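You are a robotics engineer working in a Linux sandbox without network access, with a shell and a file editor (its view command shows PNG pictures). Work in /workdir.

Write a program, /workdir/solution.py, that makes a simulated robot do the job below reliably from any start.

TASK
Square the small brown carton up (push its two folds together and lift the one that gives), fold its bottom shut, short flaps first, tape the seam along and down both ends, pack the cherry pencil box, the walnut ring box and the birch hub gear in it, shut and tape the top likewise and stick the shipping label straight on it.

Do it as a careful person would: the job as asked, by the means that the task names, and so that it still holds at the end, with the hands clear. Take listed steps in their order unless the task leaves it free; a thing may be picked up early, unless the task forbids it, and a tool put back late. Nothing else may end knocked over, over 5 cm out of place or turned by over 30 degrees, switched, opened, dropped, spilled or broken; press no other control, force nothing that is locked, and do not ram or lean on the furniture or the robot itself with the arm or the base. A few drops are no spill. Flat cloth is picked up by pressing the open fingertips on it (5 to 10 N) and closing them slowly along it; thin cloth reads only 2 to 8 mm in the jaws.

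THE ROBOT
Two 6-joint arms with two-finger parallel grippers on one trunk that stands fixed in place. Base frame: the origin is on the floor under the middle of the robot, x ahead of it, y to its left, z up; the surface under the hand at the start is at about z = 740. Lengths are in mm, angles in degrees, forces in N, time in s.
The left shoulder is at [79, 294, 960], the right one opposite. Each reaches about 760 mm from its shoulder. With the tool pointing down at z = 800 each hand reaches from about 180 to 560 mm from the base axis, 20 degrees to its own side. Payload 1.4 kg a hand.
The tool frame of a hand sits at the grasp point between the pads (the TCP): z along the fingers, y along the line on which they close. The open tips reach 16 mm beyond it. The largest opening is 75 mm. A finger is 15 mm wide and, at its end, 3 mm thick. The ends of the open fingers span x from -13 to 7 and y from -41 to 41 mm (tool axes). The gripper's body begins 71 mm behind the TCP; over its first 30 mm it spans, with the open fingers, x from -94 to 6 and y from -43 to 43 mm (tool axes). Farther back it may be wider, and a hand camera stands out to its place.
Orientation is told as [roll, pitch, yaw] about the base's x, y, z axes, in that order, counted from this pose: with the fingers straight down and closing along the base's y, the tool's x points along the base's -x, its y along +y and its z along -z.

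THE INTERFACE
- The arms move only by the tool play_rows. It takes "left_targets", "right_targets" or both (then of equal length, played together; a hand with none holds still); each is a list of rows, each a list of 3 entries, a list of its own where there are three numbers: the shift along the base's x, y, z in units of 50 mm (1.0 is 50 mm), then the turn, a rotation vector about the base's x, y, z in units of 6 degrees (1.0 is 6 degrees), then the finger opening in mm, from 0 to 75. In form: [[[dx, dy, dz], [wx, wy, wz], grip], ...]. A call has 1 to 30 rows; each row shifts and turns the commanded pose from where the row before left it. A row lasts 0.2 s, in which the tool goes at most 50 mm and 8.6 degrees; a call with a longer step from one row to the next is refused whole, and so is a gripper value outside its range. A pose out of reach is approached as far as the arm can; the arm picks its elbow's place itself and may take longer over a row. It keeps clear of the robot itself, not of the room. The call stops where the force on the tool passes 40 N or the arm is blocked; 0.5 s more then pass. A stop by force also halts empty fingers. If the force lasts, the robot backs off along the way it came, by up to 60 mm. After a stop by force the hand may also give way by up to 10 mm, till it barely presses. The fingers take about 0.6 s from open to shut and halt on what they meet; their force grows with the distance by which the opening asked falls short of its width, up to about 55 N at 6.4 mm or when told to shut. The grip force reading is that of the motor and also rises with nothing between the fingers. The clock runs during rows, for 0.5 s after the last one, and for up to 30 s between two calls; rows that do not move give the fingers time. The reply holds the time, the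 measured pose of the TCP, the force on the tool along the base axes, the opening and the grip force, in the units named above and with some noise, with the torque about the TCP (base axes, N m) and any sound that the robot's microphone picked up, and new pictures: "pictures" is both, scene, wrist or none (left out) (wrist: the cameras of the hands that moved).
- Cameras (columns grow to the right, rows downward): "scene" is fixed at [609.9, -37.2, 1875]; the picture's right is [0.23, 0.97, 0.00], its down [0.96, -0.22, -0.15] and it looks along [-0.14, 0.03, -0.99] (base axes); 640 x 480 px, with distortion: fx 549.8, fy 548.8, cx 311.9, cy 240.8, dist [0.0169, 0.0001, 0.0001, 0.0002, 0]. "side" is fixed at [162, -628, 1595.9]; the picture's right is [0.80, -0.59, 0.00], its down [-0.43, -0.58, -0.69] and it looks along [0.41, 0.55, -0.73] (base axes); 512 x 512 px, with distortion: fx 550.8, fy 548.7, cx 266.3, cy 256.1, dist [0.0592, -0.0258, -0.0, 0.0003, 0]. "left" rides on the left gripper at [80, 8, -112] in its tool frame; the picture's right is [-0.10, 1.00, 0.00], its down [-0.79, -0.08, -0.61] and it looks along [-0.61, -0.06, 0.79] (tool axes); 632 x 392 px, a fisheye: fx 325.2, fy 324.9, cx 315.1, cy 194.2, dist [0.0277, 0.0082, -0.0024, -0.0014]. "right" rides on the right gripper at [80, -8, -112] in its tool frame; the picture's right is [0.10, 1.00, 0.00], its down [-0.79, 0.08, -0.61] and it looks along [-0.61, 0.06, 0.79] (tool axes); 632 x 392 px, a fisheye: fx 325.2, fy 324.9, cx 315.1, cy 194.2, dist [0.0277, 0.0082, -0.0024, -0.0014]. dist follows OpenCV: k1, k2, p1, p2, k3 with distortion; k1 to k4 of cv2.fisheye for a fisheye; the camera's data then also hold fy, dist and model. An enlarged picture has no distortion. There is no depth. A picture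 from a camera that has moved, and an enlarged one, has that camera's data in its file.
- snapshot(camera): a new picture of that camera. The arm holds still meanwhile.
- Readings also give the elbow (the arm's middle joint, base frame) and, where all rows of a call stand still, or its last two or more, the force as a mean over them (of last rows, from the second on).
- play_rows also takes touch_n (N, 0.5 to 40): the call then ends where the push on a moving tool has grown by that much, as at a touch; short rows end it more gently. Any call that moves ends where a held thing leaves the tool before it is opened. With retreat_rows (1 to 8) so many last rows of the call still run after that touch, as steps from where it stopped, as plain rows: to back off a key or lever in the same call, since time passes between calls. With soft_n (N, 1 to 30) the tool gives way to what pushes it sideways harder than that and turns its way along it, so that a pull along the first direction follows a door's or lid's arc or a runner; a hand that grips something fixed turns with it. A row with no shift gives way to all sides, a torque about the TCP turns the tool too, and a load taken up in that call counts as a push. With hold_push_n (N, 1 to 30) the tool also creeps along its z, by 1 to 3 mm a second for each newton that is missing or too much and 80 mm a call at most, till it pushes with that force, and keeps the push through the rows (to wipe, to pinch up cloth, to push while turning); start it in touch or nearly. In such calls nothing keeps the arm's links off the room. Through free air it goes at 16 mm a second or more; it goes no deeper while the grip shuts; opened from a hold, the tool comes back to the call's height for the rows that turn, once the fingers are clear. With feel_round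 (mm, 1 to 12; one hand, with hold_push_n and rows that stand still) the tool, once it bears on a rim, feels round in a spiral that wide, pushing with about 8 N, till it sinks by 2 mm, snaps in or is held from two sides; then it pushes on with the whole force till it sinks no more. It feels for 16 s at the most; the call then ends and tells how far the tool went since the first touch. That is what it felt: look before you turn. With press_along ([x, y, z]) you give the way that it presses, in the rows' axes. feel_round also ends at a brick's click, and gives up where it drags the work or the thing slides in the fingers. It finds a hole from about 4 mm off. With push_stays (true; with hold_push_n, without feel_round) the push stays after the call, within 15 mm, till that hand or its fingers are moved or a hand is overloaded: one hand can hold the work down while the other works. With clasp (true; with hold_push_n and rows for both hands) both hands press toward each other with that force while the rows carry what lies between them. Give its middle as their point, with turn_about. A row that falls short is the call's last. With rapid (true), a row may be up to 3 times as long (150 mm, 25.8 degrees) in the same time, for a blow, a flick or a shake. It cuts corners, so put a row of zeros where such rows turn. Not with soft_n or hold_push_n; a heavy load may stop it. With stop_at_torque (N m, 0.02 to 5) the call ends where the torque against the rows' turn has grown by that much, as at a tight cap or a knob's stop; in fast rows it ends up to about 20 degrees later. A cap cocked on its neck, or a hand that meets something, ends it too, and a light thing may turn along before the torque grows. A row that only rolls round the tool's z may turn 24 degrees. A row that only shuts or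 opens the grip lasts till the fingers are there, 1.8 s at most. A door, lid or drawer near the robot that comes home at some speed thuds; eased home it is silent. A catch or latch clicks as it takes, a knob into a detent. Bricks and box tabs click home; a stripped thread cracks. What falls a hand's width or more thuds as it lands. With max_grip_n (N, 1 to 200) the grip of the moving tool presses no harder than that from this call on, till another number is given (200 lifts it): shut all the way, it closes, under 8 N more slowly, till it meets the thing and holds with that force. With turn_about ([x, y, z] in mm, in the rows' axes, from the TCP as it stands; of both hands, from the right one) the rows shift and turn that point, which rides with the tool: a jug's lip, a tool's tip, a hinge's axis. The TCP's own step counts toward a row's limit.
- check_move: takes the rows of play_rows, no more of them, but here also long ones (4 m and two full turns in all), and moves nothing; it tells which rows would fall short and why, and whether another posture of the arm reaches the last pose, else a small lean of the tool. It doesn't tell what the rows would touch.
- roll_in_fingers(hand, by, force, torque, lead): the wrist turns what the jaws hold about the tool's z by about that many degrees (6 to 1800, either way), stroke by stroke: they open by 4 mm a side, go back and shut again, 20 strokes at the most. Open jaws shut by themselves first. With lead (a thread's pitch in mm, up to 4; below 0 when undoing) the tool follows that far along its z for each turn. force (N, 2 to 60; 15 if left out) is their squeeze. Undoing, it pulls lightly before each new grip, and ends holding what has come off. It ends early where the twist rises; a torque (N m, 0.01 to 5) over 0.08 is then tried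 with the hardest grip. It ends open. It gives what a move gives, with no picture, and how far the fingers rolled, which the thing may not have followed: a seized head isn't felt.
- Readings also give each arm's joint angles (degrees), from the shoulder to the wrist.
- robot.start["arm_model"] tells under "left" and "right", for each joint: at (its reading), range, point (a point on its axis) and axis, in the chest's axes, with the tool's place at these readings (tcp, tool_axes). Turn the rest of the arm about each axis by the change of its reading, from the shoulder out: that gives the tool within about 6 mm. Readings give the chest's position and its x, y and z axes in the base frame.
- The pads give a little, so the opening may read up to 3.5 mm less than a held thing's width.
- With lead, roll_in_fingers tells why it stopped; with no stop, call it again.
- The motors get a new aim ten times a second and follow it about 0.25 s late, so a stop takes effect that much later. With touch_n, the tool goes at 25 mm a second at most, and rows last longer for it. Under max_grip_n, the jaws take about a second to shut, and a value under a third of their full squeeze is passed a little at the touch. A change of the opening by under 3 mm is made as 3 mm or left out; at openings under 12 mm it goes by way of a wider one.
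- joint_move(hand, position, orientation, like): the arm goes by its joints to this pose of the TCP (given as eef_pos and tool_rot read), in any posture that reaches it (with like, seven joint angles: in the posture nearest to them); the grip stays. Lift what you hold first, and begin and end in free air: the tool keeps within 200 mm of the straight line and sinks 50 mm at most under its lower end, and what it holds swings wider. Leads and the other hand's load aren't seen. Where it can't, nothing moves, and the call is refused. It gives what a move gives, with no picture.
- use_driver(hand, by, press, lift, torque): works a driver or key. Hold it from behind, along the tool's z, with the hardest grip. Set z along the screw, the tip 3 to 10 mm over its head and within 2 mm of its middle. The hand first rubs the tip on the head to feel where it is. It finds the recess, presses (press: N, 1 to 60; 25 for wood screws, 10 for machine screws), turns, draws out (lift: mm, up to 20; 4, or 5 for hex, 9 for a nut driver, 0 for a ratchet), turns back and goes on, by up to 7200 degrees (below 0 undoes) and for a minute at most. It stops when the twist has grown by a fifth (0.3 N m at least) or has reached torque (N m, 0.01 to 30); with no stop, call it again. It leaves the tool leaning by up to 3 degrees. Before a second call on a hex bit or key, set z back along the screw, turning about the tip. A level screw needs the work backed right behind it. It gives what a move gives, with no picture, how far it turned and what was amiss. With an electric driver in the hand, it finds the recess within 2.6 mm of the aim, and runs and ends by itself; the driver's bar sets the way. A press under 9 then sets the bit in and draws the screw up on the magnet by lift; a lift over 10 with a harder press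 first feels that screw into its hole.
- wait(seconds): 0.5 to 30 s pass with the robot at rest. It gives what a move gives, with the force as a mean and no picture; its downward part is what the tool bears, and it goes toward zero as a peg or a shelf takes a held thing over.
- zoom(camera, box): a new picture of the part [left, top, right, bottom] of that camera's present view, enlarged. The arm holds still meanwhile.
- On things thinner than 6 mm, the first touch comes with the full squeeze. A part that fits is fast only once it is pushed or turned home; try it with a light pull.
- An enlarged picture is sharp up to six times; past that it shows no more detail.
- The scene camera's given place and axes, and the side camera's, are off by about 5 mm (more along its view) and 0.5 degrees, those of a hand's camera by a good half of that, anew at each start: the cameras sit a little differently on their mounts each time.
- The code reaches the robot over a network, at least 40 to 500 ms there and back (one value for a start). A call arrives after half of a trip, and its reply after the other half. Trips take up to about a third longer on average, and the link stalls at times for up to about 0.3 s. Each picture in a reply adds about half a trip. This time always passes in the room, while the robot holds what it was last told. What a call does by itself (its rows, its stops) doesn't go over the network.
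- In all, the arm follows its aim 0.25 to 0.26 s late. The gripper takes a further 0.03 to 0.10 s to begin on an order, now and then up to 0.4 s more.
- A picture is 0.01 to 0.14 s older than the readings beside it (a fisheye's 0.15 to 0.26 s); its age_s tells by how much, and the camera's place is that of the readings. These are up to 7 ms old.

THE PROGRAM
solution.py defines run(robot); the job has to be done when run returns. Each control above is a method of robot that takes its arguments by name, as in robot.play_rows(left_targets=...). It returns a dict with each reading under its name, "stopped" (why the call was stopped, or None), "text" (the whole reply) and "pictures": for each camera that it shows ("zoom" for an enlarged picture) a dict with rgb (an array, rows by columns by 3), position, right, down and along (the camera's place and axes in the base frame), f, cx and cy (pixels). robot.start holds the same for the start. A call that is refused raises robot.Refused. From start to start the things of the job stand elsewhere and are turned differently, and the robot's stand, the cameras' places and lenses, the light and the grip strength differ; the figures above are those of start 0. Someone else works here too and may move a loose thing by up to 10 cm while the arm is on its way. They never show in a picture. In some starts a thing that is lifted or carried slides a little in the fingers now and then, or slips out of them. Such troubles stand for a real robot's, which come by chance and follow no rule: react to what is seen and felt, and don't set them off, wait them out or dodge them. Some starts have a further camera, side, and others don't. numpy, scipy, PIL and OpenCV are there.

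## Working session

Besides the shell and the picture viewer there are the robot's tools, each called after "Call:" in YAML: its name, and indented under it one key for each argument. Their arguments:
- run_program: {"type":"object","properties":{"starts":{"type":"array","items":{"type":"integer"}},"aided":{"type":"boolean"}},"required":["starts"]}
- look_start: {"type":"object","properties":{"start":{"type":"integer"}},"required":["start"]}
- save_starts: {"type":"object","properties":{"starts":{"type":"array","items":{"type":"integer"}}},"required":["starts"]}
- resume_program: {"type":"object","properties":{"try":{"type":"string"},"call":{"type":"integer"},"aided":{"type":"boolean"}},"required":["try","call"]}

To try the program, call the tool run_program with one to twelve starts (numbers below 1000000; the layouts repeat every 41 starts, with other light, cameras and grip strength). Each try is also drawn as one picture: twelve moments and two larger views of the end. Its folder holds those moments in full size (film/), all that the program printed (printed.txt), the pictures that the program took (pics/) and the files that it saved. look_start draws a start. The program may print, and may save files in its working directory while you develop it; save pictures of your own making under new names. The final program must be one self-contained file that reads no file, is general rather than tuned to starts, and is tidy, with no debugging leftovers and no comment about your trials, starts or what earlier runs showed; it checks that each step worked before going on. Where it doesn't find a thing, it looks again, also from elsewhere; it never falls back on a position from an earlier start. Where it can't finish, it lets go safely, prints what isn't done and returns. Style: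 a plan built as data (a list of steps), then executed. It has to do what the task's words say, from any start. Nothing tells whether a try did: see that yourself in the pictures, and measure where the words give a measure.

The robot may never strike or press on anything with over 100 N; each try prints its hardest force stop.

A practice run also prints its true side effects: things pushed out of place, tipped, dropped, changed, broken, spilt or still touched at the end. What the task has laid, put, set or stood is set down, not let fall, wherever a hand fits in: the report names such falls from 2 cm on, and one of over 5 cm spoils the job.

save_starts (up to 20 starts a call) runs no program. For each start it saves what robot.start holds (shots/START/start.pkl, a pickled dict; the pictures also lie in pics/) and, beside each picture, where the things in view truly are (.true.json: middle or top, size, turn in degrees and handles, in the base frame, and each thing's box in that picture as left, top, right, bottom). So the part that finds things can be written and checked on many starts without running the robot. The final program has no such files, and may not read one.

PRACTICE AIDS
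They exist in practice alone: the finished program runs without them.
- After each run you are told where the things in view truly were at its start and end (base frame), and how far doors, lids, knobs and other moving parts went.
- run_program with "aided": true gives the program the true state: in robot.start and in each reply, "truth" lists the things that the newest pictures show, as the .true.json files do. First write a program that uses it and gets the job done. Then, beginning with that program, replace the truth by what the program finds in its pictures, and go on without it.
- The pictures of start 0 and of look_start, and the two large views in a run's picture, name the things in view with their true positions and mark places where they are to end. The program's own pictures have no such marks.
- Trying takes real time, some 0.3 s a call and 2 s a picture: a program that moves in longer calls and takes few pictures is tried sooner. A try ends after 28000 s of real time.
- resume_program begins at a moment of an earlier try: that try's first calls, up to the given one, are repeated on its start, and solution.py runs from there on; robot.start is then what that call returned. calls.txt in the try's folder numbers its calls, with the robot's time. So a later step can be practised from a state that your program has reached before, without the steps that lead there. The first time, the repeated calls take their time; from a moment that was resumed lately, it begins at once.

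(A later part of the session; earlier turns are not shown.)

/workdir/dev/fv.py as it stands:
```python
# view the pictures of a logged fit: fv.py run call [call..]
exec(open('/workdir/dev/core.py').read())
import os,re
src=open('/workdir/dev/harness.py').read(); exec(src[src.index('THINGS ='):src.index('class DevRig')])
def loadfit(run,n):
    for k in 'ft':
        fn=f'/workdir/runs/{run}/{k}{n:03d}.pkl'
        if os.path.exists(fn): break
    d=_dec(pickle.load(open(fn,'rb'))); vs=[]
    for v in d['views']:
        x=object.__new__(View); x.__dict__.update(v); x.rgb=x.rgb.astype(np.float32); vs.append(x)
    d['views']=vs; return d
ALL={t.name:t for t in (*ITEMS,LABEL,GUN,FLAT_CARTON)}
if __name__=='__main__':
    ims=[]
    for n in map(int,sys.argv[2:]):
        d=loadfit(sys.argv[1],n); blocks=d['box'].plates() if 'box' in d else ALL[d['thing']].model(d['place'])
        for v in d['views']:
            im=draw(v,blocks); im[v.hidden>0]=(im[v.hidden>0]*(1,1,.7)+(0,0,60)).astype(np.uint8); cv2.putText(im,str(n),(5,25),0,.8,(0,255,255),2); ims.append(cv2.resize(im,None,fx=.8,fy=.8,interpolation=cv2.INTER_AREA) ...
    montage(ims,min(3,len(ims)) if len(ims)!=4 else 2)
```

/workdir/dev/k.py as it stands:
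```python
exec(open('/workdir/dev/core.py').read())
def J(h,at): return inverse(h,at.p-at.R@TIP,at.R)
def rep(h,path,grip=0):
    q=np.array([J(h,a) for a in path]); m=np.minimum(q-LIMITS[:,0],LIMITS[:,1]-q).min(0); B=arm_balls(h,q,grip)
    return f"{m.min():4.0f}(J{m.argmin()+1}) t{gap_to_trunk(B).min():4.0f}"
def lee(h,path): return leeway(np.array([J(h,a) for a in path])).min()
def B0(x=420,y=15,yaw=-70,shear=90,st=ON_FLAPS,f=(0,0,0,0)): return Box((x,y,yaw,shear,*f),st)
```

```bash
cd /workdir && cat src/h_tape.py src/i_turn.py src/j_pack.py
```

```text
# ----------------------------------------------------------------------------- the tape gun

ROLLER, ROLLER_RADIUS = vec(141.5, -50.5, 31), 12.0
FOR_TURNING = [Hold(RIGHT, GUN, (x, -17.5, 8), tool(0, lean), worth=worth) for x, lean, worth in
               ((-60, 32, 25), (-55, 16, 15), (-48, 0, 8), (-45, -12, 4))]
FOR_TAPING = Hold(RIGHT, GUN, (-47, -17.5, 9), aim(tan(15) * X - Z, X))


def place_for_gun(job, hold):
    """The place nearest to the gun's own where the right hand can leave it by this hold and take it for taping."""
    home, others = job.taken[GUN][0], job.blocks(GUN)
    places = [shift + a * Z + home for shift in grid(165, 15) for a in range(0, 91, 6)]

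    def cost(place):
        return norm((place - home) * LEVEL + (turn(place[2] * Z) - turn(home[2] * Z)) @ GUN.middle) + (place - home)[2] / 4

    for place in sorted(places, key=cost):
        if min(h.ease(job, place, []) for h in (FOR_TAPING, hold)) > 3:
            balls = GUN.cover(place)
            if (min(block.gap(balls) for block in others) > 15 and job.margin(balls[:, :3]).min() > 10
                    and min(h.ease(job, place, others) for h in (FOR_TAPING, hold)) > 3):
                return place
    raise Fault('there is no room to turn the tape gun')


def turn_gun(job):
    """Turns the gun on the table, since the wrist cannot roll far enough to take it for taping as it lies."""
    if FOR_TAPING.ease(job, job.places[GUN], job.blocks(GUN)) < 3:
        hold = pick(job, *FOR_TURNING)
        put(job, hold, place_for_gun(job, hold))
        job.park(RIGHT)


def return_gun(job):
    home = job.taken[GUN][0]
    if norm(job.places[GUN] - home) > 20:
        ease = [min(hold.ease(job, home, job.blocks(GUN)), 0) for hold in FOR_TURNING]
        put(job, pick(job, *(hold for hold, e in zip(FOR_TURNING, ease) if e > max(ease) - 4)), home)
        job.park(RIGHT)


def take_gun(job):
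    job.park(RIGHT)
    job.right.point = pick(job, FOR_TAPING).in_hand(ROLLER)


def rolling(box, along, up, lean=0, push=None):
    """The gun hanging over the seam with its roller here, its handle leaning toward the left end."""
    down = sin(lean) * box.u - cos(lean) * Z
    return At(box.at(along, 0, up), aim(-box.w, down) @ FOR_TAPING.R, None, push)


def press_roller(job, at):
    """Presses the roller on, and learns from where it comes to rest how far off it was believed to be."""
    arm, way = job.right, unit(at.push[:3])
    job.move(rows=4, right=at)
    job.rig.rest()
    beyond = (arm.now.p - at.p) @ way
    print('   beyond', beyond, arm.now.p - at.p)
    if abs(beyond) > 22:
        raise Fault('the roller does not bear on the carton')
    arm.point = arm.point - beyond * way @ arm.now.R


def on_far_edge(box, up=0, push=STILL):
    return At(box.at(-92, 60, 5 + up), aim(tan(52) * box.u - tan(36) * box.w - Z, -box.u), 0, push)


WALL, TOP = LENGTH / 2 + BOARD + ROLLER_RADIUS, BOARD / 2 + ROLLER_RADIUS


def roll(job, speed, *poses):
    job.move(speed, right=[rolling(job.box, *pose) for pose in poses])


def tape_right_end(job):
    box, u = job.box, job.box.u
    job.go(right=rolling(box, WALL + 35, 45, 0, STILL))
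    roll(job, 15, (WALL + 22, 0), (WALL + 18, -50))
    job.rig.settle(RIGHT)
    roll(job, 5, (WALL + 2, -50))
    press_roller(job, rolling(box, WALL, -50, 0, -5.5 * u))
    roll(job, 6, (WALL, -48), (WALL, -7)); job.see('wall')
    job.move(rows=2, right=At(push=STILL))
    roll(job, 5, (WALL + 1, 6), (WALL - 7, TOP + 2), (WALL - 21, TOP + 2)); job.where('over')
    press_roller(job, rolling(box, WALL - 21, TOP, 0, -7 * Z))
    roll(job, 8, (WALL - 23, TOP), (45, TOP, 0, -9 * Z)); job.see('top')


def tape_left_end(job):
    box, u = job.box, job.box.u
    job.move(rows=3, left=At(push=STILL))
    job.move(15, left=[raised(job.left.goal, 25), on_far_edge(box, 25)])
    job.move(6, left=on_far_edge(box))
    job.move(rows=4, left=on_far_edge(box, 0, -20 * Z)); job.rig.show('edge'); job.rig.seen()
    roll(job, 10, (-30, TOP, 25, -7 * Z), (22 - WALL, TOP, 50, -6 * Z)); job.see('end',-90)
    job.move(rows=2, right=At(push=STILL))
    roll(job, 5, (7 - WALL, TOP + 2, 55), (-WALL - 3, 5, 55), (-WALL - 2, -9, 55)); job.where('round')
    press_roller(job, rolling(box, -WALL, -9, 55, 5.5 * u)); job.see('left',-110)
    job.rig.seen()
    roll(job, 6, (-WALL, -11, 55), (-WALL, -50, 55)); job.see('down',-110)
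    roll(job, 6, (-WALL, -52, 42, 4 * u)); job.where('42')
    roll(job, 6, (-WALL - 3, -53, 33, 2 * u)); job.where('33')
    roll(job, 6, (-WALL - 12, -53, 22, STILL)); job.where('22')
    roll(job, 12, (-WALL - 35, -45, 15), (-WALL - 35, 0, 15)); job.rig.seen()


def lay_gun_down(job):
    job.move(rows=3, left=At(push=STILL))
    job.move(left=backed(job.left.goal, 70))
    job.box = job.box.but(**dict.fromkeys(NUMBERS[4:], 90))
    job.park(LEFT)
    put(job, FOR_TAPING, job.taken[GUN][-1])
    job.park(RIGHT)
    job.find_box(free=HANDS, shear=2)

# ----------------------------------------------------------------------------- turning the carton over

AXIS = 68.0                                             # from the taped bottom to the line about which the carton turns
ROLL_OVER = ((430, -70, 250, -56, 50), (462, -30, 310, -73, 80), (480, 5, 235, -85, 118), (415, 15, 90, -85, 180))


def clasping(x, y, height, yaw, roll, out=0, force=0):
    """Two left fingertips on the left end, which turn the carton, and the shut right ones as a pivot on the right end."""
    middle, u, w = vec(x, y, TABLE + height), heading(yaw), heading(yaw + 90)
    lean, toward, tilt = (np.interp(roll, (0, 50, 80, 118, 180), angles) for angles in
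                          ((40, 13, -7, -24, -43), (28, 32, 36, 38, 34), (60, 60, 52, 42, 32)))
    down = turn(-roll * u) @ -Z
    return {LEFT: At(middle - (LENGTH / 2 + BOARD + 7.5 * abs(sin(lean)) + out) * u, aim(u + tan(lean) * down, down), 70, force * u),
            RIGHT: At(middle + (LENGTH / 2 + BOARD + 3 + out) * u, aim(sin(tilt) * w - cos(tilt) * Z - tan(toward) * u, 0.3 * u - w),
                      0, -force * u)}


def turn_over(job):
    """Clasps the carton by its ends and rolls it over in the air, so that it stands on its taped bottom."""
    def standing_there(up=0, **options):
        return clasping(*job.box.middle[:2], FLAP + HEIGHT + BOARD - AXIS + up, job.box.yaw + job.box.shear - 90, 0, **options)

    def set_down_there(up=0, **options):
        return clasping(x, y, AXIS + up, yaw, 180, **options)

    x, y, _, yaw, _ = ROLL_OVER[-1]
    job.go(**standing_there(40, out=32))
    job.find_box(*HANDS, shear=2)
    job.move(10, **standing_there(out=15))
    job.rig.settle(*HANDS)
    job.move(5, **standing_there())
    job.move(rows=5, **standing_there(force=8)); job.rig.show('clasp'); job.rig.seen()
    job.move(12, 4, **together(standing_there(12, force=8), standing_there(24, force=8), clasping(*ROLL_OVER[0], force=8))); job.rig.show('up'); job.rig.seen()
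    for pose in ROLL_OVER[1:]:
        job.move(12, 4, **clasping(*pose, force=8)); job.rig.show('roll'); job.rig.seen()
    job.move(5, **set_down_there(-3, force=8)); job.rig.show('down'); job.rig.seen()
    job.move(rows=5, **set_down_there())
    job.move(10, **together(set_down_there(3, out=15), set_down_there(10, out=40)))
    job.box = Box((x, y, yaw, 90, 0, 0, 0, 0), UPRIGHT)
    job.find_box(*HANDS, free=HANDS, shear=3)

# ----------------------------------------------------------------------------- packing

def across(hand, thing, lean, x=0, tilt=0):
    """A hold across a thing, the fingers leaning along it, and tilted if need be."""
    return Hold(hand, thing, (x + 7 * sin(lean), 0, GRIP_HEIGHT[thing] + 7 * sin(lean) + 24 * abs(sin(tilt))),
                turn(tilt * X) @ aim(tan(lean) * X - Z, -X), worth=25 - 1.2 * abs(tilt))


def all_holds(hand, thing):
    holds = [across(hand, thing, lean, x, tilt) for lean in (0, 20, 35, 48) for x in (0, -40, 40) if abs(x) < thing.span / 3
             for tilt in ((0,) if thing is GEAR else (0, -19, 19))]
    by_hub = [Hold(hand, GEAR, (4, 0, 20), turn(a * Z) @ tool(0, lean), 25, 3) for a in (0, 15) for lean in (-15, 52)]
    return holds + by_hub * (thing is GEAR)


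GRIP_HEIGHT = {PENCIL_BOX: 13, RING_BOX: 17, GEAR: 1}
PACKING = {GEAR: (across(LEFT, GEAR, 35), (77, 28), 14),                # the hold, the fingertips' place in the carton, their tilt
           RING_BOX: (across(LEFT, RING_BOX, 16, 20), (39, 30), 16),
           PENCIL_BOX: (across(LEFT, PENCIL_BOX, 35, 42), (72, -28), -12)}
FLOOR = TABLE + 2.5 * BOARD


def in_the_way(job):
    """Where the carton and the hands at it will sweep over the table, as long as it is still to be formed."""
    if job.box.stance == UPRIGHT:
        return []
    x, y, _, yaw, _ = ROLL_OVER[-1]
    return [*(lying(*place, (390, 270, 60)) for place in np.linspace(job.box.numbers[:3], job.opening_place, 6)[1:]),
            lying(*job.opening_place, (490, 110, 60)), lying(*job.spot, WORK_YAW, (300, 230, 60)),
            lying(*FORMING[:2], FORMING[2] + 10, (430, 250, 60)), lying(x, y, yaw, (330, 220, 60))]


def lies_ready(job, thing, place):
    """Whether the thing is out of the carton's way there, and the left hand can take it for packing."""
    x, y, _, yaw, _ = ROLL_OVER[-1]
    box = job.box if job.box.stance == UPRIGHT else Box((x, y + 15, yaw, 90, 0, 0, 0, 0), UPRIGHT)
    blocks = job.things(thing) + job.walls() + box.plates()
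    return all(block.gap(thing.cover(place)) > 0 for block in in_the_way(job)) and any(
        PACKING[thing][0].ease(job, place + (0, 0, a), blocks) > 3 for a in range(0, 360, thing.period))


def lay_ready(job, thing):
    """Moves a thing, if need be from one hand to the other, to where it lies ready."""
    holds = {hand: all_holds(hand, thing) for hand in HANDS}
    for _ in range(3):
        blocks, start = job.blocks(thing), job.places[thing]
        if lies_ready(job, thing, start):
            return
        hand = LEFT if easiest(job, holds[LEFT]) else RIGHT
        job.park(OTHER[hand])
        hold = pick(job, *holds[hand])
        places = [vec(x, y, a) for x in range(240, 660, 20) for y in range(-100, 480, 20) for a in range(-90, 91, 30)]
        for place in sorted(places, key=lambda p: norm((p - (420, 330, 0)) * (1, 1, 0.3))):
            balls = thing.cover(place)
            if (job.margin(balls[:, :3]).min() > 55 and hold.ease(job, place, blocks) > 0 and min(block.gap(balls) for block in blocks) > 35
                    and (hand == RIGHT or lies_ready(job, thing, place))):
                break
        else:
            place = start
        put(job, hold, place)
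    raise Fault(f'there is no good place for the {thing.name}')


def make_room(job):
    for thing in sorted(ITEMS, key=lambda item: -job.places[item][1]):
        lay_ready(job, thing)
    job.park(*HANDS)


def pack(job, thing):
    """Sets a thing down in the carton; the hand leans so that it and its camera pass between the flaps."""
    hold, place, tilt = PACKING[thing]

    def inside(up):
        box = job.box
        height = FLOOR + hold.tip[2] * cos(tilt) + thing.width / 2 * abs(sin(tilt)) + up
        return At(box.at(*place) * LEVEL + height * Z, turn(tilt * box.u) @ hold.at((0, 0, box.yaw)).R, None, STILL)

    lay_ready(job, thing)
    pick(job, hold)
    job.go(left=inside(195))
    check_hold(job, hold)
    job.find_box(LEFT, shear=2)
    job.move(15, left=inside(150))
    for up in (110, 55):
        job.rig.settle(LEFT)
        job.move(8, left=inside(up)); job.rig.show(f'in {up}', [LEFT]); job.rig.seen()
    job.move(6, left=inside(1)); job.rig.show('down', [LEFT]); job.rig.seen(); job.rig.dlook('side', job.box.at(), 330, 'in')
    job.rig.rest()
    if job.left.now.p[2] > inside(14).p[2]:
        raise Fault(f'the {thing.name} does not reach the bottom of the carton')
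    release(job, hold, 10)
    job.packed.append(thing)
    job.move(10, left=inside(185)); job.rig.seen()
```

```bash
cd /workdir && cat src/k_label.py src/m_plan.py
```

```text
# ----------------------------------------------------------------------------- the label

def on_label(middle, yaw, along, up, pitch, swing, side):
    """The fingers on a label's end. It lies along the heading yaw, and slopes down from them by the pitch."""
    ahead, across = cos(pitch) * heading(yaw) - sin(pitch) * Z, heading(yaw + 90)
    return At(middle + along * heading(yaw) + up * Z,
              aim(cos(swing) * ahead + sin(swing) * across, side * (cos(swing) * across - sin(swing) * ahead)), None, STILL)


def peeling(place, pitch, *hold):
    """The way to the label's free end on the feeder, and from there up with it."""
    def at(along, up, steeper):
        return on_label(LABEL.model(place)[0].c, place[2], along, up, pitch + steeper, *hold)

    return [backed(at(-44, 25, 7), 60, 34), backed(at(-44, 0, 0), 35), at(-44, 0, 0), at(-34, 30, 7), at(-18, 65, 17), at(-18, 130, 17)]


def laying(box, across, turned, pitch, *hold):
    """The way down with the hanging label: its far end lands first and stays, the rest follows. Then the way out."""
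    def at(along, up):
        return on_label(box.at(0, across, BOARD / 2), box.yaw + turned, along, up, pitch, *hold)

    lands, ends = 100 * sin(pitch + 13), 25 * sin(pitch) - 4
    heights = 150, lands + 15, lands - 5, (lands + ends) / 2, ends + 10, ends
    return [at(57 - np.sqrt(100 ** 2 - min(up, lands) ** 2), up) for up in heights] + [at(-75, ends + 4), at(-90, 70)]


def ways_with_label(job):
    """The easiest way to hold the label that serves both to take it and to lay it."""
    def best(path, blocks, options):
        return max((min(job.ease(RIGHT, path(*option), 30, blocks), 8) - 0.1 * abs(option[-3] - 26), option) for option in options)

    ways = []
    for hold in itertools.product(range(-40, 41, 10), (-1, 1)):
        taking = best(lambda *o: peeling(job.places[LABEL], *o), job.blocks(LABEL), [(pitch, *hold) for pitch in (7, 14, 21, 28, 35, 42)])
        setting = best(lambda *o: laying(job.box, *o), job.things() + job.walls(),
                       [(*where, pitch, *hold) for where in itertools.product((-35, 35), (0, 180)) for pitch in (23, 30, 37, 44)])
        ways.append((min(taking[0], setting[0]) - abs(hold[0]) / 30, taking[1], setting[1]))
    if max(ways)[0] < -12:
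        raise Fault('the label is out of reach')
    return max(ways)[1:]


def take_label(job, taking):
    job.go(right=peeling(job.places[LABEL], *taking)[0])
    for k, speed in ((1, 15), (2, 6)):
        job.move(speed, right=peeling(job.find(LABEL, RIGHT), *taking)[k])
        job.rig.settle(RIGHT)
    path = peeling(job.places[LABEL], *taking)
    job.move(rows=5, right=At(grip=0))
    job.move(6, right=path[3:5])
    job.move(15, right=path[5])
    job.rig.show('label', [RIGHT]); job.rig.seen()
    if job.right.width < 0.15:
        raise Fault('the fingers missed the label')


def stick_label(job):
    job.find_box(free=HANDS, shear=2)
    taking, setting = ways_with_label(job)
    take_label(job, taking)
    pitch, swing, side = taking
    job.right.cargo = np.array([(*(TIP + out * vec(-side * sin(swing), 0, cos(swing))), 42) for out in (25, 65)])
    job.go(right=laying(job.box, *setting)[0])
    path = laying(job.find_box(RIGHT, shear=2), *setting)
    job.move(10, right=path[1])
    job.rig.settle(RIGHT)
    job.move(5, right=path[2:6])
    job.right.cargo = None
    job.move(rows=4, right=raised(path[5], 3, 10))
    job.move(5, right=path[6])
    job.move(10, right=path[7])
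    job.park(RIGHT)
    job.label = vec(*job.box.at(0, setting[0])[:2], job.box.yaw)


def press_label(job):
    """Finds the label on the carton and presses it on all along with two fingertips."""
    def model(place):
        return [lying(*place, (114, 76, 0.4), job.box.at(0, 0, BOARD / 2)[2])]

    def fits(views):
        guesses = [search([view], model, [job.label + a * Z for a in range(-30, 31, 6)], grid(50, 5), paleness, 5)[1] for view in views]
        found = job.eyes.locate(views, model, guesses, (8, 8, 5), kind=paleness)
        job.label = job.label if found is None else found
        return found is not None

    def dab(along, up, force=0):
        u = heading(wrap(job.label[2], 180))
        return At(model(job.label)[0].c + along * u + up * Z, aim(tan(25) * np.cross(Z, u) - Z, -np.cross(Z, u)), 14, -force * Z)

    job.seek('label', fits, model(job.label)[0].c, 330, (), [RIGHT])
    job.go(right=dab(-38, 60))
    for along in (-38, 0, 38):
        job.move(15, right=dab(along, 20))
        job.move(5, right=dab(along, 2))
        job.move(rows=4, right=dab(along, 0, 8)); job.rig.show('dab', [RIGHT]); job.rig.seen()
        job.move(rows=3, right=dab(along, 20))
    job.move(right=dab(38, 70))
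    job.park(RIGHT)
    job.seek('label', fits, model(job.label)[0].c, 330, (), [RIGHT])
    askew = wrap(job.label[2] - job.find_box(free=HANDS, shear=2).yaw, 180)
    print(f'The label is {abs(askew):.1f} degrees off straight.')

# ----------------------------------------------------------------------------- the plan

def choose_places(job):
    """Within what the arms can reach, where to open the carton and where to shut it, clear of the things that stay."""
    def roomiest(balls, liked, xs, ys, dislike):
        places = np.array([(x, y, liked[2]) for x in xs for y in ys], float)
        return places[np.argmax(np.minimum(job.room(np.array(balls), places), 35) - norm((places - liked) * dislike))]

    fingers = [(x, y, z, r) for x in (-205, 205) for y, z, r in ((0, 15, 15), (20, 55, 25), (50, 110, 45))]
    job.opening_place = roomiest([*FLAT_CARTON.balls, *fingers], (435, job.box['y'], -90), range(410, 451, 5), range(-100, 41, 10), (0.3, 0.05, 0))
    corners = [(x, y, z, 3) for x in (-113, 113) for y in (-78, -40, 0, 40, 78) for z in (3, 70)]
    gun = [(147, y, 54, 14) for y in (-20, 20)] + [(206, 0, 160, 60)]
    job.spot = roomiest(corners + gun, (432, -55, WORK_YAW), range(402, 443, 5), range(-75, -34, 5), (0.4, 0.4, 0))[:2]


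def shutting(end):
    return [Step(f"fold the {end}'s short flaps in", fold_short_flaps, tries=1),
            Step(f"fold the {end}'s near long flap over them", fold_long_flaps, tries=1),
            Step(f"fold the {end}'s far long flap and hold both", hold_long_flaps, tries=1),
            Step('take the tape gun', take_gun, tries=1),
            Step(f"tape up the right end and along the {end}'s seam", tape_right_end, tries=1),
            Step('tape down the left end and cut the tape', tape_left_end, tries=1),
            Step('lay the tape gun down', lay_gun_down, tries=1)]


class Step:
    def __init__(self, text, action, *arguments, tries=3):
        self.text, self.action, self.arguments, self.tries = text, action, arguments, tries


PLAN = [Step('find the table', find_table),
        Step('find the things on it', survey),
        Step('choose the places of work', choose_places),
        Step('study the flat carton', Job.study_box),
        Step('move the goods out of the way', make_room),
        Step('open the flat carton', open_flat),
        Step('stand it bottom up', stand_on_flaps),
        Step('square it up', square_up),
        Step('crease the right short flap', crease_short_flap, RIGHT),
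        Step('crease the left short flap', crease_short_flap, LEFT),
        Step('turn the tape gun for the taping', turn_gun),
        *shutting('bottom'),
        Step('turn the carton over', turn_over, tries=1),
        *(Step(f'pack the {thing.name}', pack, thing) for thing in PACKING),
        Step('bring the carton back to the place of work', shift_box),
        *shutting('top'),
        Step('put the tape gun back', return_gun),
        Step('stick the label on', stick_label),
        Step('press the label down', press_label)]


def back_off(job, hand):
    arm = job.arms[hand]
    job.move(rows=3, **{hand: At(arm.now.p, push=STILL)})
    if job.held and job.held.hand == hand and holds_it(job, job.held):
        job.move(10, **{hand: raised(arm.goal, np.clip(TABLE + 200 - arm.goal.p[2], 20, 190))})
        put(job, job.held, job.taken[job.held.thing][-1])
    arm.point, arm.load, arm.cargo = TIP, None, None
    if job.rig.gap(hand, arm.q, arm.grip, job.loose()) < 30:
        job.move(rows=3, **{hand: At(grip=min(75, arm.width + 25 * (arm.width > 1.2)))})
        job.move(15, **{hand: backed(arm.goal, 60)})


def let_go_of_all(job):
    """Frees and parks both hands, as far as that can be done."""
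    for action in (back_off, Job.park):
        for hand in (RIGHT, LEFT):
            try:
                action(job, hand)
            except Fault as fault:
                print(f'The {hand} hand is not clear: {fault}.')
    job.held = None


def look_again(job):
    for thing in job.taken:
        if thing not in job.places and thing not in job.packed:
            discover(job, thing, look_round(job, {}), {})
    if job.box:
        job.find_box(free=HANDS, shear=5)


def carry_out(job, step):
    for attempt in range(step.tries):
        try:
            if attempt:
                look_again(job)
            step.action(job, *step.arguments)
            return True
        except Fault as fault:
            print(f'Could not {step.text}: {fault}.')
            let_go_of_all(job)
    return False


def run(robot):
    job = Job(Rig(robot))
    for done, step in enumerate(PLAN):
        if not carry_out(job, step):
            print('Not done: ' + '; '.join(step.text for step in PLAN[done:]) + '.')
            return
    print('The carton is packed, taped and labelled.')
```

```bash
cd /workdir && ls runs | tail -12; ls runs/081_start22 | head -20; head -30 runs/081_start22/calls.txt | cut -c1-200; cat dev/lg.sh dev/sum.sh dev/st.py dev/o8.py; cat dev/core.py | head -40
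```

```text
079_start2
079_start3
079_start35
079_start7
079_start9
080_start22
081_start1
081_start18
081_start22
081_start36
081_start7
081_start9
calls.txt
f043.pkl
f076.pkl
f081.pkl
f096.pkl
f102.pkl
f108.pkl
f113.pkl
f128.pkl
f133.pkl
f146.pkl
f152.pkl
f161.pkl
f166.pkl
f180.pkl
f215.pkl
f226.pkl
f237.pkl
film
film.png
1 2.5 s play_rows
2 5.7 s play_rows
3 7.1 s wait
4 7.3 s snapshot
5 7.7 s snapshot
6 8.1 s snapshot
7 18.6 s snapshot
8 20.2 s play_rows
9 21.6 s wait
10 21.9 s snapshot
11 24.5 s play_rows
12 25.9 s wait
13 26.1 s snapshot
14 28.8 s play_rows
15 30.4 s play_rows
16 31.8 s wait
17 32.1 s snapshot
18 34.6 s play_rows
19 36.0 s wait
20 36.2 s snapshot
21 39.1 s play_rows
22 44.7 s wait
23 45.0 s zoom
24 49.1 s zoom
25 54.0 s zoom
26 57.9 s zoom
27 61.3 s zoom
28 64.0 s zoom
29 65.6 s zoom
30 68.7 s play_rows
lg () 
{ 
    sed 's/  */ /g; s/\[ /[/g; s/ \]/]/g' runs/$1/log.txt | awk -v a="$2" -v b="$3" '{if(match($0,/^(== )?\[[0-9]+\]/)){n=$0; sub(/^(== )?\[/,"",n); sub(/\].*/,"",n); cur=n+0} if(cur>=a&&cur<=b)print}' | cut -c1-${4:-190}
}
cd /workdir; lg "$@"
#!/bin/bash
# per start: faults and where it ended
cd /workdir; n=${1:-$(ls -d runs/* | sort | tail -1 | sed 's/runs.//; s/_.*//')}
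for d in $(ls -d runs/${n}_* | sort -t t -k3 -n); do echo "## $d"; grep -E "^(==|Could|The |Trace|.*Error|   \[[0-9]+\] >>)" $d/log.txt | grep -v "\[.stops so far: [0-9]*.\]" | awk '/^== \[/{last=$0; next} {if(last!="")print last; last=""; print} END{if(last!="")print last}' | cut -c1-${2:-200}; done
exec(open('/workdir/dev/fv.py').read().split("if __name__")[0])
_S={}
def state(run,n):
    if run not in _S: _S[run]=load_states(run)
    return _dec(pickle.loads(_S[run][n]))
def rq(a): return inverse(a.name,*a.reading)
def pair(a,b):
    d=norm(a[:,None,:3]-b[None,:,:3])-a[:,None,3]-b[None,:,3]; return d
def armgap(ql,qr,gl=0,gr=0):
    d=pair(arm_balls(LEFT,ql,gl),arm_balls(RIGHT,qr,gr)); o=[]
    for nm,sl in (('Lhand-Rarm',np.s_[:30,30:]),('Larm-Rhand',np.s_[30:,:30]),('arm-arm',np.s_[30:,30:]),('hh',np.s_[:30,:30])):
        x=d[sl]; i,k=np.unravel_index(x.argmin(),x.shape); o.append(f'{nm} {x.min():.0f} ({i+(sl[0].start or 0)},{k+(sl[1].start or 0)})')
    return ' '.join(o)
exec(open('/workdir/dev/st.py').read())
for n in (179,183,192,204,208):
    a=state('081_start1',n)['arms'][LEFT]; q=rq(a); b=arm_balls(LEFT,q,a.width); g=[PLATFORM.gap(x[None]) for x in b]; print(n,q,gap_to_trunk(b),np.argmin(g),b[np.argmin(g)],np.sort(g)[:3])
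for run,ns in (('081_start7',(357,358,359,360,361,362)),('081_start22',(217,219,220)),('081_start36',(219,221))):
  for n in ns:
    A=state(run,n)['arms']; print(run,n,rq(A[LEFT]),rq(A[RIGHT])); print('    read',armgap(rq(A[LEFT]),rq(A[RIGHT]))); print('    sent',armgap(*(inverse(h,*A[h].sent) for h in HANDS)))
import glob as _g, pickle, sys
for _f in sorted(_g.glob('/workdir/src/[a-z]_*.py')): exec(compile(open(_f).read(),_f,'exec'))
np.set_printoptions(precision=1,suppress=True,linewidth=220)
def draw(view,blocks,others=(),scale=1,col=(0,255,0),im=None):
    if im is None: im=cv2.resize(view.rgb[:,:,::-1].astype(np.uint8),None,fx=scale,fy=scale,interpolation=cv2.INTER_CUBIC)
    for p in outline(view,blocks)[2]: cv2.circle(im,tuple(int(round(((v+.5)*scale-.5)*8)) for v in p),8,col,-1,cv2.LINE_AA,3)
    return im
def montage(ims,cols,fn='/workdir/dev/t.png'):
    h=max(i.shape[0] for i in ims); w=max(i.shape[1] for i in ims); M=np.zeros((h*((len(ims)+cols-1)//cols),w*cols,3),np.uint8)
    for k,i in enumerate(ims): M[k//cols*h:k//cols*h+i.shape[0],k%cols*w:k%cols*w+i.shape[1]]=i
    cv2.imwrite(fn,M)
```

```bash
cd /workdir && cat dev/all.py; cat dev/dry.py | head -80
```

```text
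# kinematic dry run of the whole plan on all layouts
exec(open('/workdir/dev/k.py').read())
import traceback,time
LAY=pickle.load(open('/workdir/dev/lay.pkl','rb')); P_=print
class FR: Refused=RuntimeError
def forearm_gap(a,b): return np.minimum(gap_between(a[...,:33,:],b[...,33:,:]),gap_between(a[...,30:,:],b))
def edge_balls(blocks): return np.vstack([np.c_[b.points(np.array(list(itertools.product((-1,-.5,0,.5,1),(0,),(-1,0,1))))),np.full(15,1.5)] for b in blocks])
class WRig(Rig):
    def __init__(s): Rig.__init__(s,FR); s.log={}; s.n=0; s.tag=''; s.eyes.touched=lambda *a:0; s.eyes.look=lambda *a,**k:None; s.rows=0
    def rest(s): pass
    def settle(s,*a,**k): pass
    show=seen=dlook=keep=lambda *a,**k: None
    def note(s,k,v): r=s.log.setdefault(s.tag,{}); r[k]=min(r.get(k,999),int(v))
    def play(s,paths,pictures='none',**kw):
        B={}; j=s.job; free=traceback.extract_stack()[-2].name=='glide'; s.rows+=len(next(iter(paths.values())))+3
        for h in HANDS:
            a=s.arms[h]; path=paths.get(h,[a.goal]); q=np.array([a.joints(at) for at in path]); B[h]=b=arm_balls(h,q,path[-1].grip)
            if h in paths:
                m=np.minimum(q-LIMITS[:,0],LIMITS[:,1]-q).min(0)
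                if m.min()<3: s.note(f'{h[0]}J{m.argmin()+1}',m.min())
                if m.min()<-3: raise Fault('reach')
                if (g:=gap_to_trunk(b).min())<12: s.note(h[0]+'trunk',g)
                if a.cargo is not None: b=np.concatenate([b,placed(a.cargo,*forward(h,q)[:2])],-2)
                fr=[f.name for f in traceback.extract_stack()]
                for t,p in [*j.places.items()]+[(None,None)]*(j.table is not None):
                    if t is not None and (t is getattr(j,'last',None) and {'pick','put'}&set(fr) or t is LABEL and 'take_label' in fr): continue
                    if (g:=min(x.gap(b).min() for x in (t.blocks(p) if t else j.walls())))<10: s.note(h[0]+':'+(t.name[:4] if t else 'wall'),g)
                a.q,a.grip,a.push=q[-1],path[-1].grip,path[-1].push; a.give=0*a.give; a.reading=forward(h,a.q)[:2]; a.width=max(a.grip,2.6)
        if not free and s.tag!='fold_short_flaps' and (g:=forearm_gap(B[LEFT],B[RIGHT]).min())<40: s.note('fore',g)
        if j.box.shear>5:
            for t,p in j.places.items():
                if (g:=min(x.gap(edge_balls(j.box.plates())) for x in t.blocks(p)))<10: s.note('C:'+t.name[:4],g)
        return {'stopped':None,'text':''}
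class WJob(Job):
    def fit_box(s,*a,**k): return True
    def fit_thing(s,v,t): s.last=t; return True
    def seek(s,name,fits,*a):
        if name!='label' or not hasattr(s,'label'): fits([])
    see=where=lambda *a: None
holds_it=lambda *a:True
_put=put
def put(job,hold,place): _put(job,hold,place); job.moves.append(f"{hold.thing.name[:4]}{hold.hand[0].upper()}{np.round(place).astype(int).tolist()}".replace(' ',''))
def dry(s,steps=None):
    global print
    FR.start=pickle.load(open(f'/workdir/shots/{s}/start.pkl','rb')); j=WJob(WRig()); j.rig.job=j; L=LAY[s]; j.table=L['table']; j.box=Box(L['box'],LYING); j.moves=[]
    j.places={t:L[t.name] for t in (PLACARD,GUN,LABEL,*ITEMS)}; print=lambda *a:None; err=''; t=time.time()
    try:
        j.park(*HANDS); j.rig.log={}
        for st in PLAN[2:steps]:
            j.rig.tag=st.action.__name__; st.action(j,*st.arguments)
    except Fault as e: err=f'FAULT {j.rig.tag}: {e}'
    finally: print=P_
    return f"{s:2d} {j.opening_place.astype(int).tolist()[:2]}{j.spot.astype(int).tolist()} {' '.join(m for k,m in enumerate(j.moves) if m[:4]!='tape' or all(x[:4]!='tape' for x in j.moves[:k]))} | "+' | '.join(k+' '+' '.join(f'{a}={b}' for a,b in v.items()) for k,v in j.rig.log.items())+' '+err
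if __name__=='__main__':
    import multiprocessing as mp
    with mp.get_context('fork').Pool(2) as p:
        for r in p.imap(dry,list(map(int,sys.argv[1:])) or range(40)): print(r,flush=True)
import sys,os,pickle,builtins
os.makedirs('/tmp/dry',exist_ok=True); os.chdir('/tmp/dry')
G={'__name__':'dry','DRY':True}; exec(compile(open('/workdir/solution.py').read(),'solution.py','exec'),G); globals().update({k:v for k,v in G.items() if k not in('print','__name__')})
G['print']=lambda *a: None; G['DRY']=True
class Fake:
    start=pickle.load(open(f'/workdir/shots/{sys.argv[1] if len(sys.argv)>1 else 22}/start.pkl','rb')); Refused=RuntimeError
def play(s,paths,pictures='none',**kw):
    fr=[f for f in traceback.extract_stack() if f.filename=='solution.py']; fr=fr[min(1,len(fr)-1)] if fr[min(1,len(fr)-1)].name not in ('move','go','park','travel','glide') else fr[0]; o=f"{fr.name}:{fr.lineno} "; B={}
    for h in HANDS:
        a=s.arms[h]; path=paths.get(h,[a.goal]); q=np.array([a.joints(at) for at in path]); B[h]=arm_balls(h,q,path[-1].grip); q0=q-a.error[:6]
        if h in paths:
            m=np.minimum(q0-LIMITS[:,0],LIMITS[:,1]-q0).min(0); o+=f"{h[0]} n={len(q)} lee={m.min():.0f}(J{m.argmin()+1}) trunk={gap_to_trunk(B[h]).min():.0f} table={(B[h][...,2]-B[h][...,3]).min()-740:.0f} dq={np.abs(np.diff(np.vstack([a.q,q]),axis=0)).max():.0f} | "
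            for at in path: a.sent=a.command(at)
            a.reading=forward(h,a.q-a.error[:6]-a.error[6:12]-a.give)[:2]; a.width=max(a.grip,2.6); G["holds_it"]=lambda *a:True
    print(o+f"arms={gap_between(B[LEFT],B[RIGHT]).min():.0f}"); return {'stopped':None,'text':''}
D=G['DevRig']; D.play=play; D.dlook=lambda *a:None; D.carton=lambda *a:None; D.keep=lambda s:None
L0=G['exp'].__code__.co_firstlineno-1
G['exp'](Fake())
```

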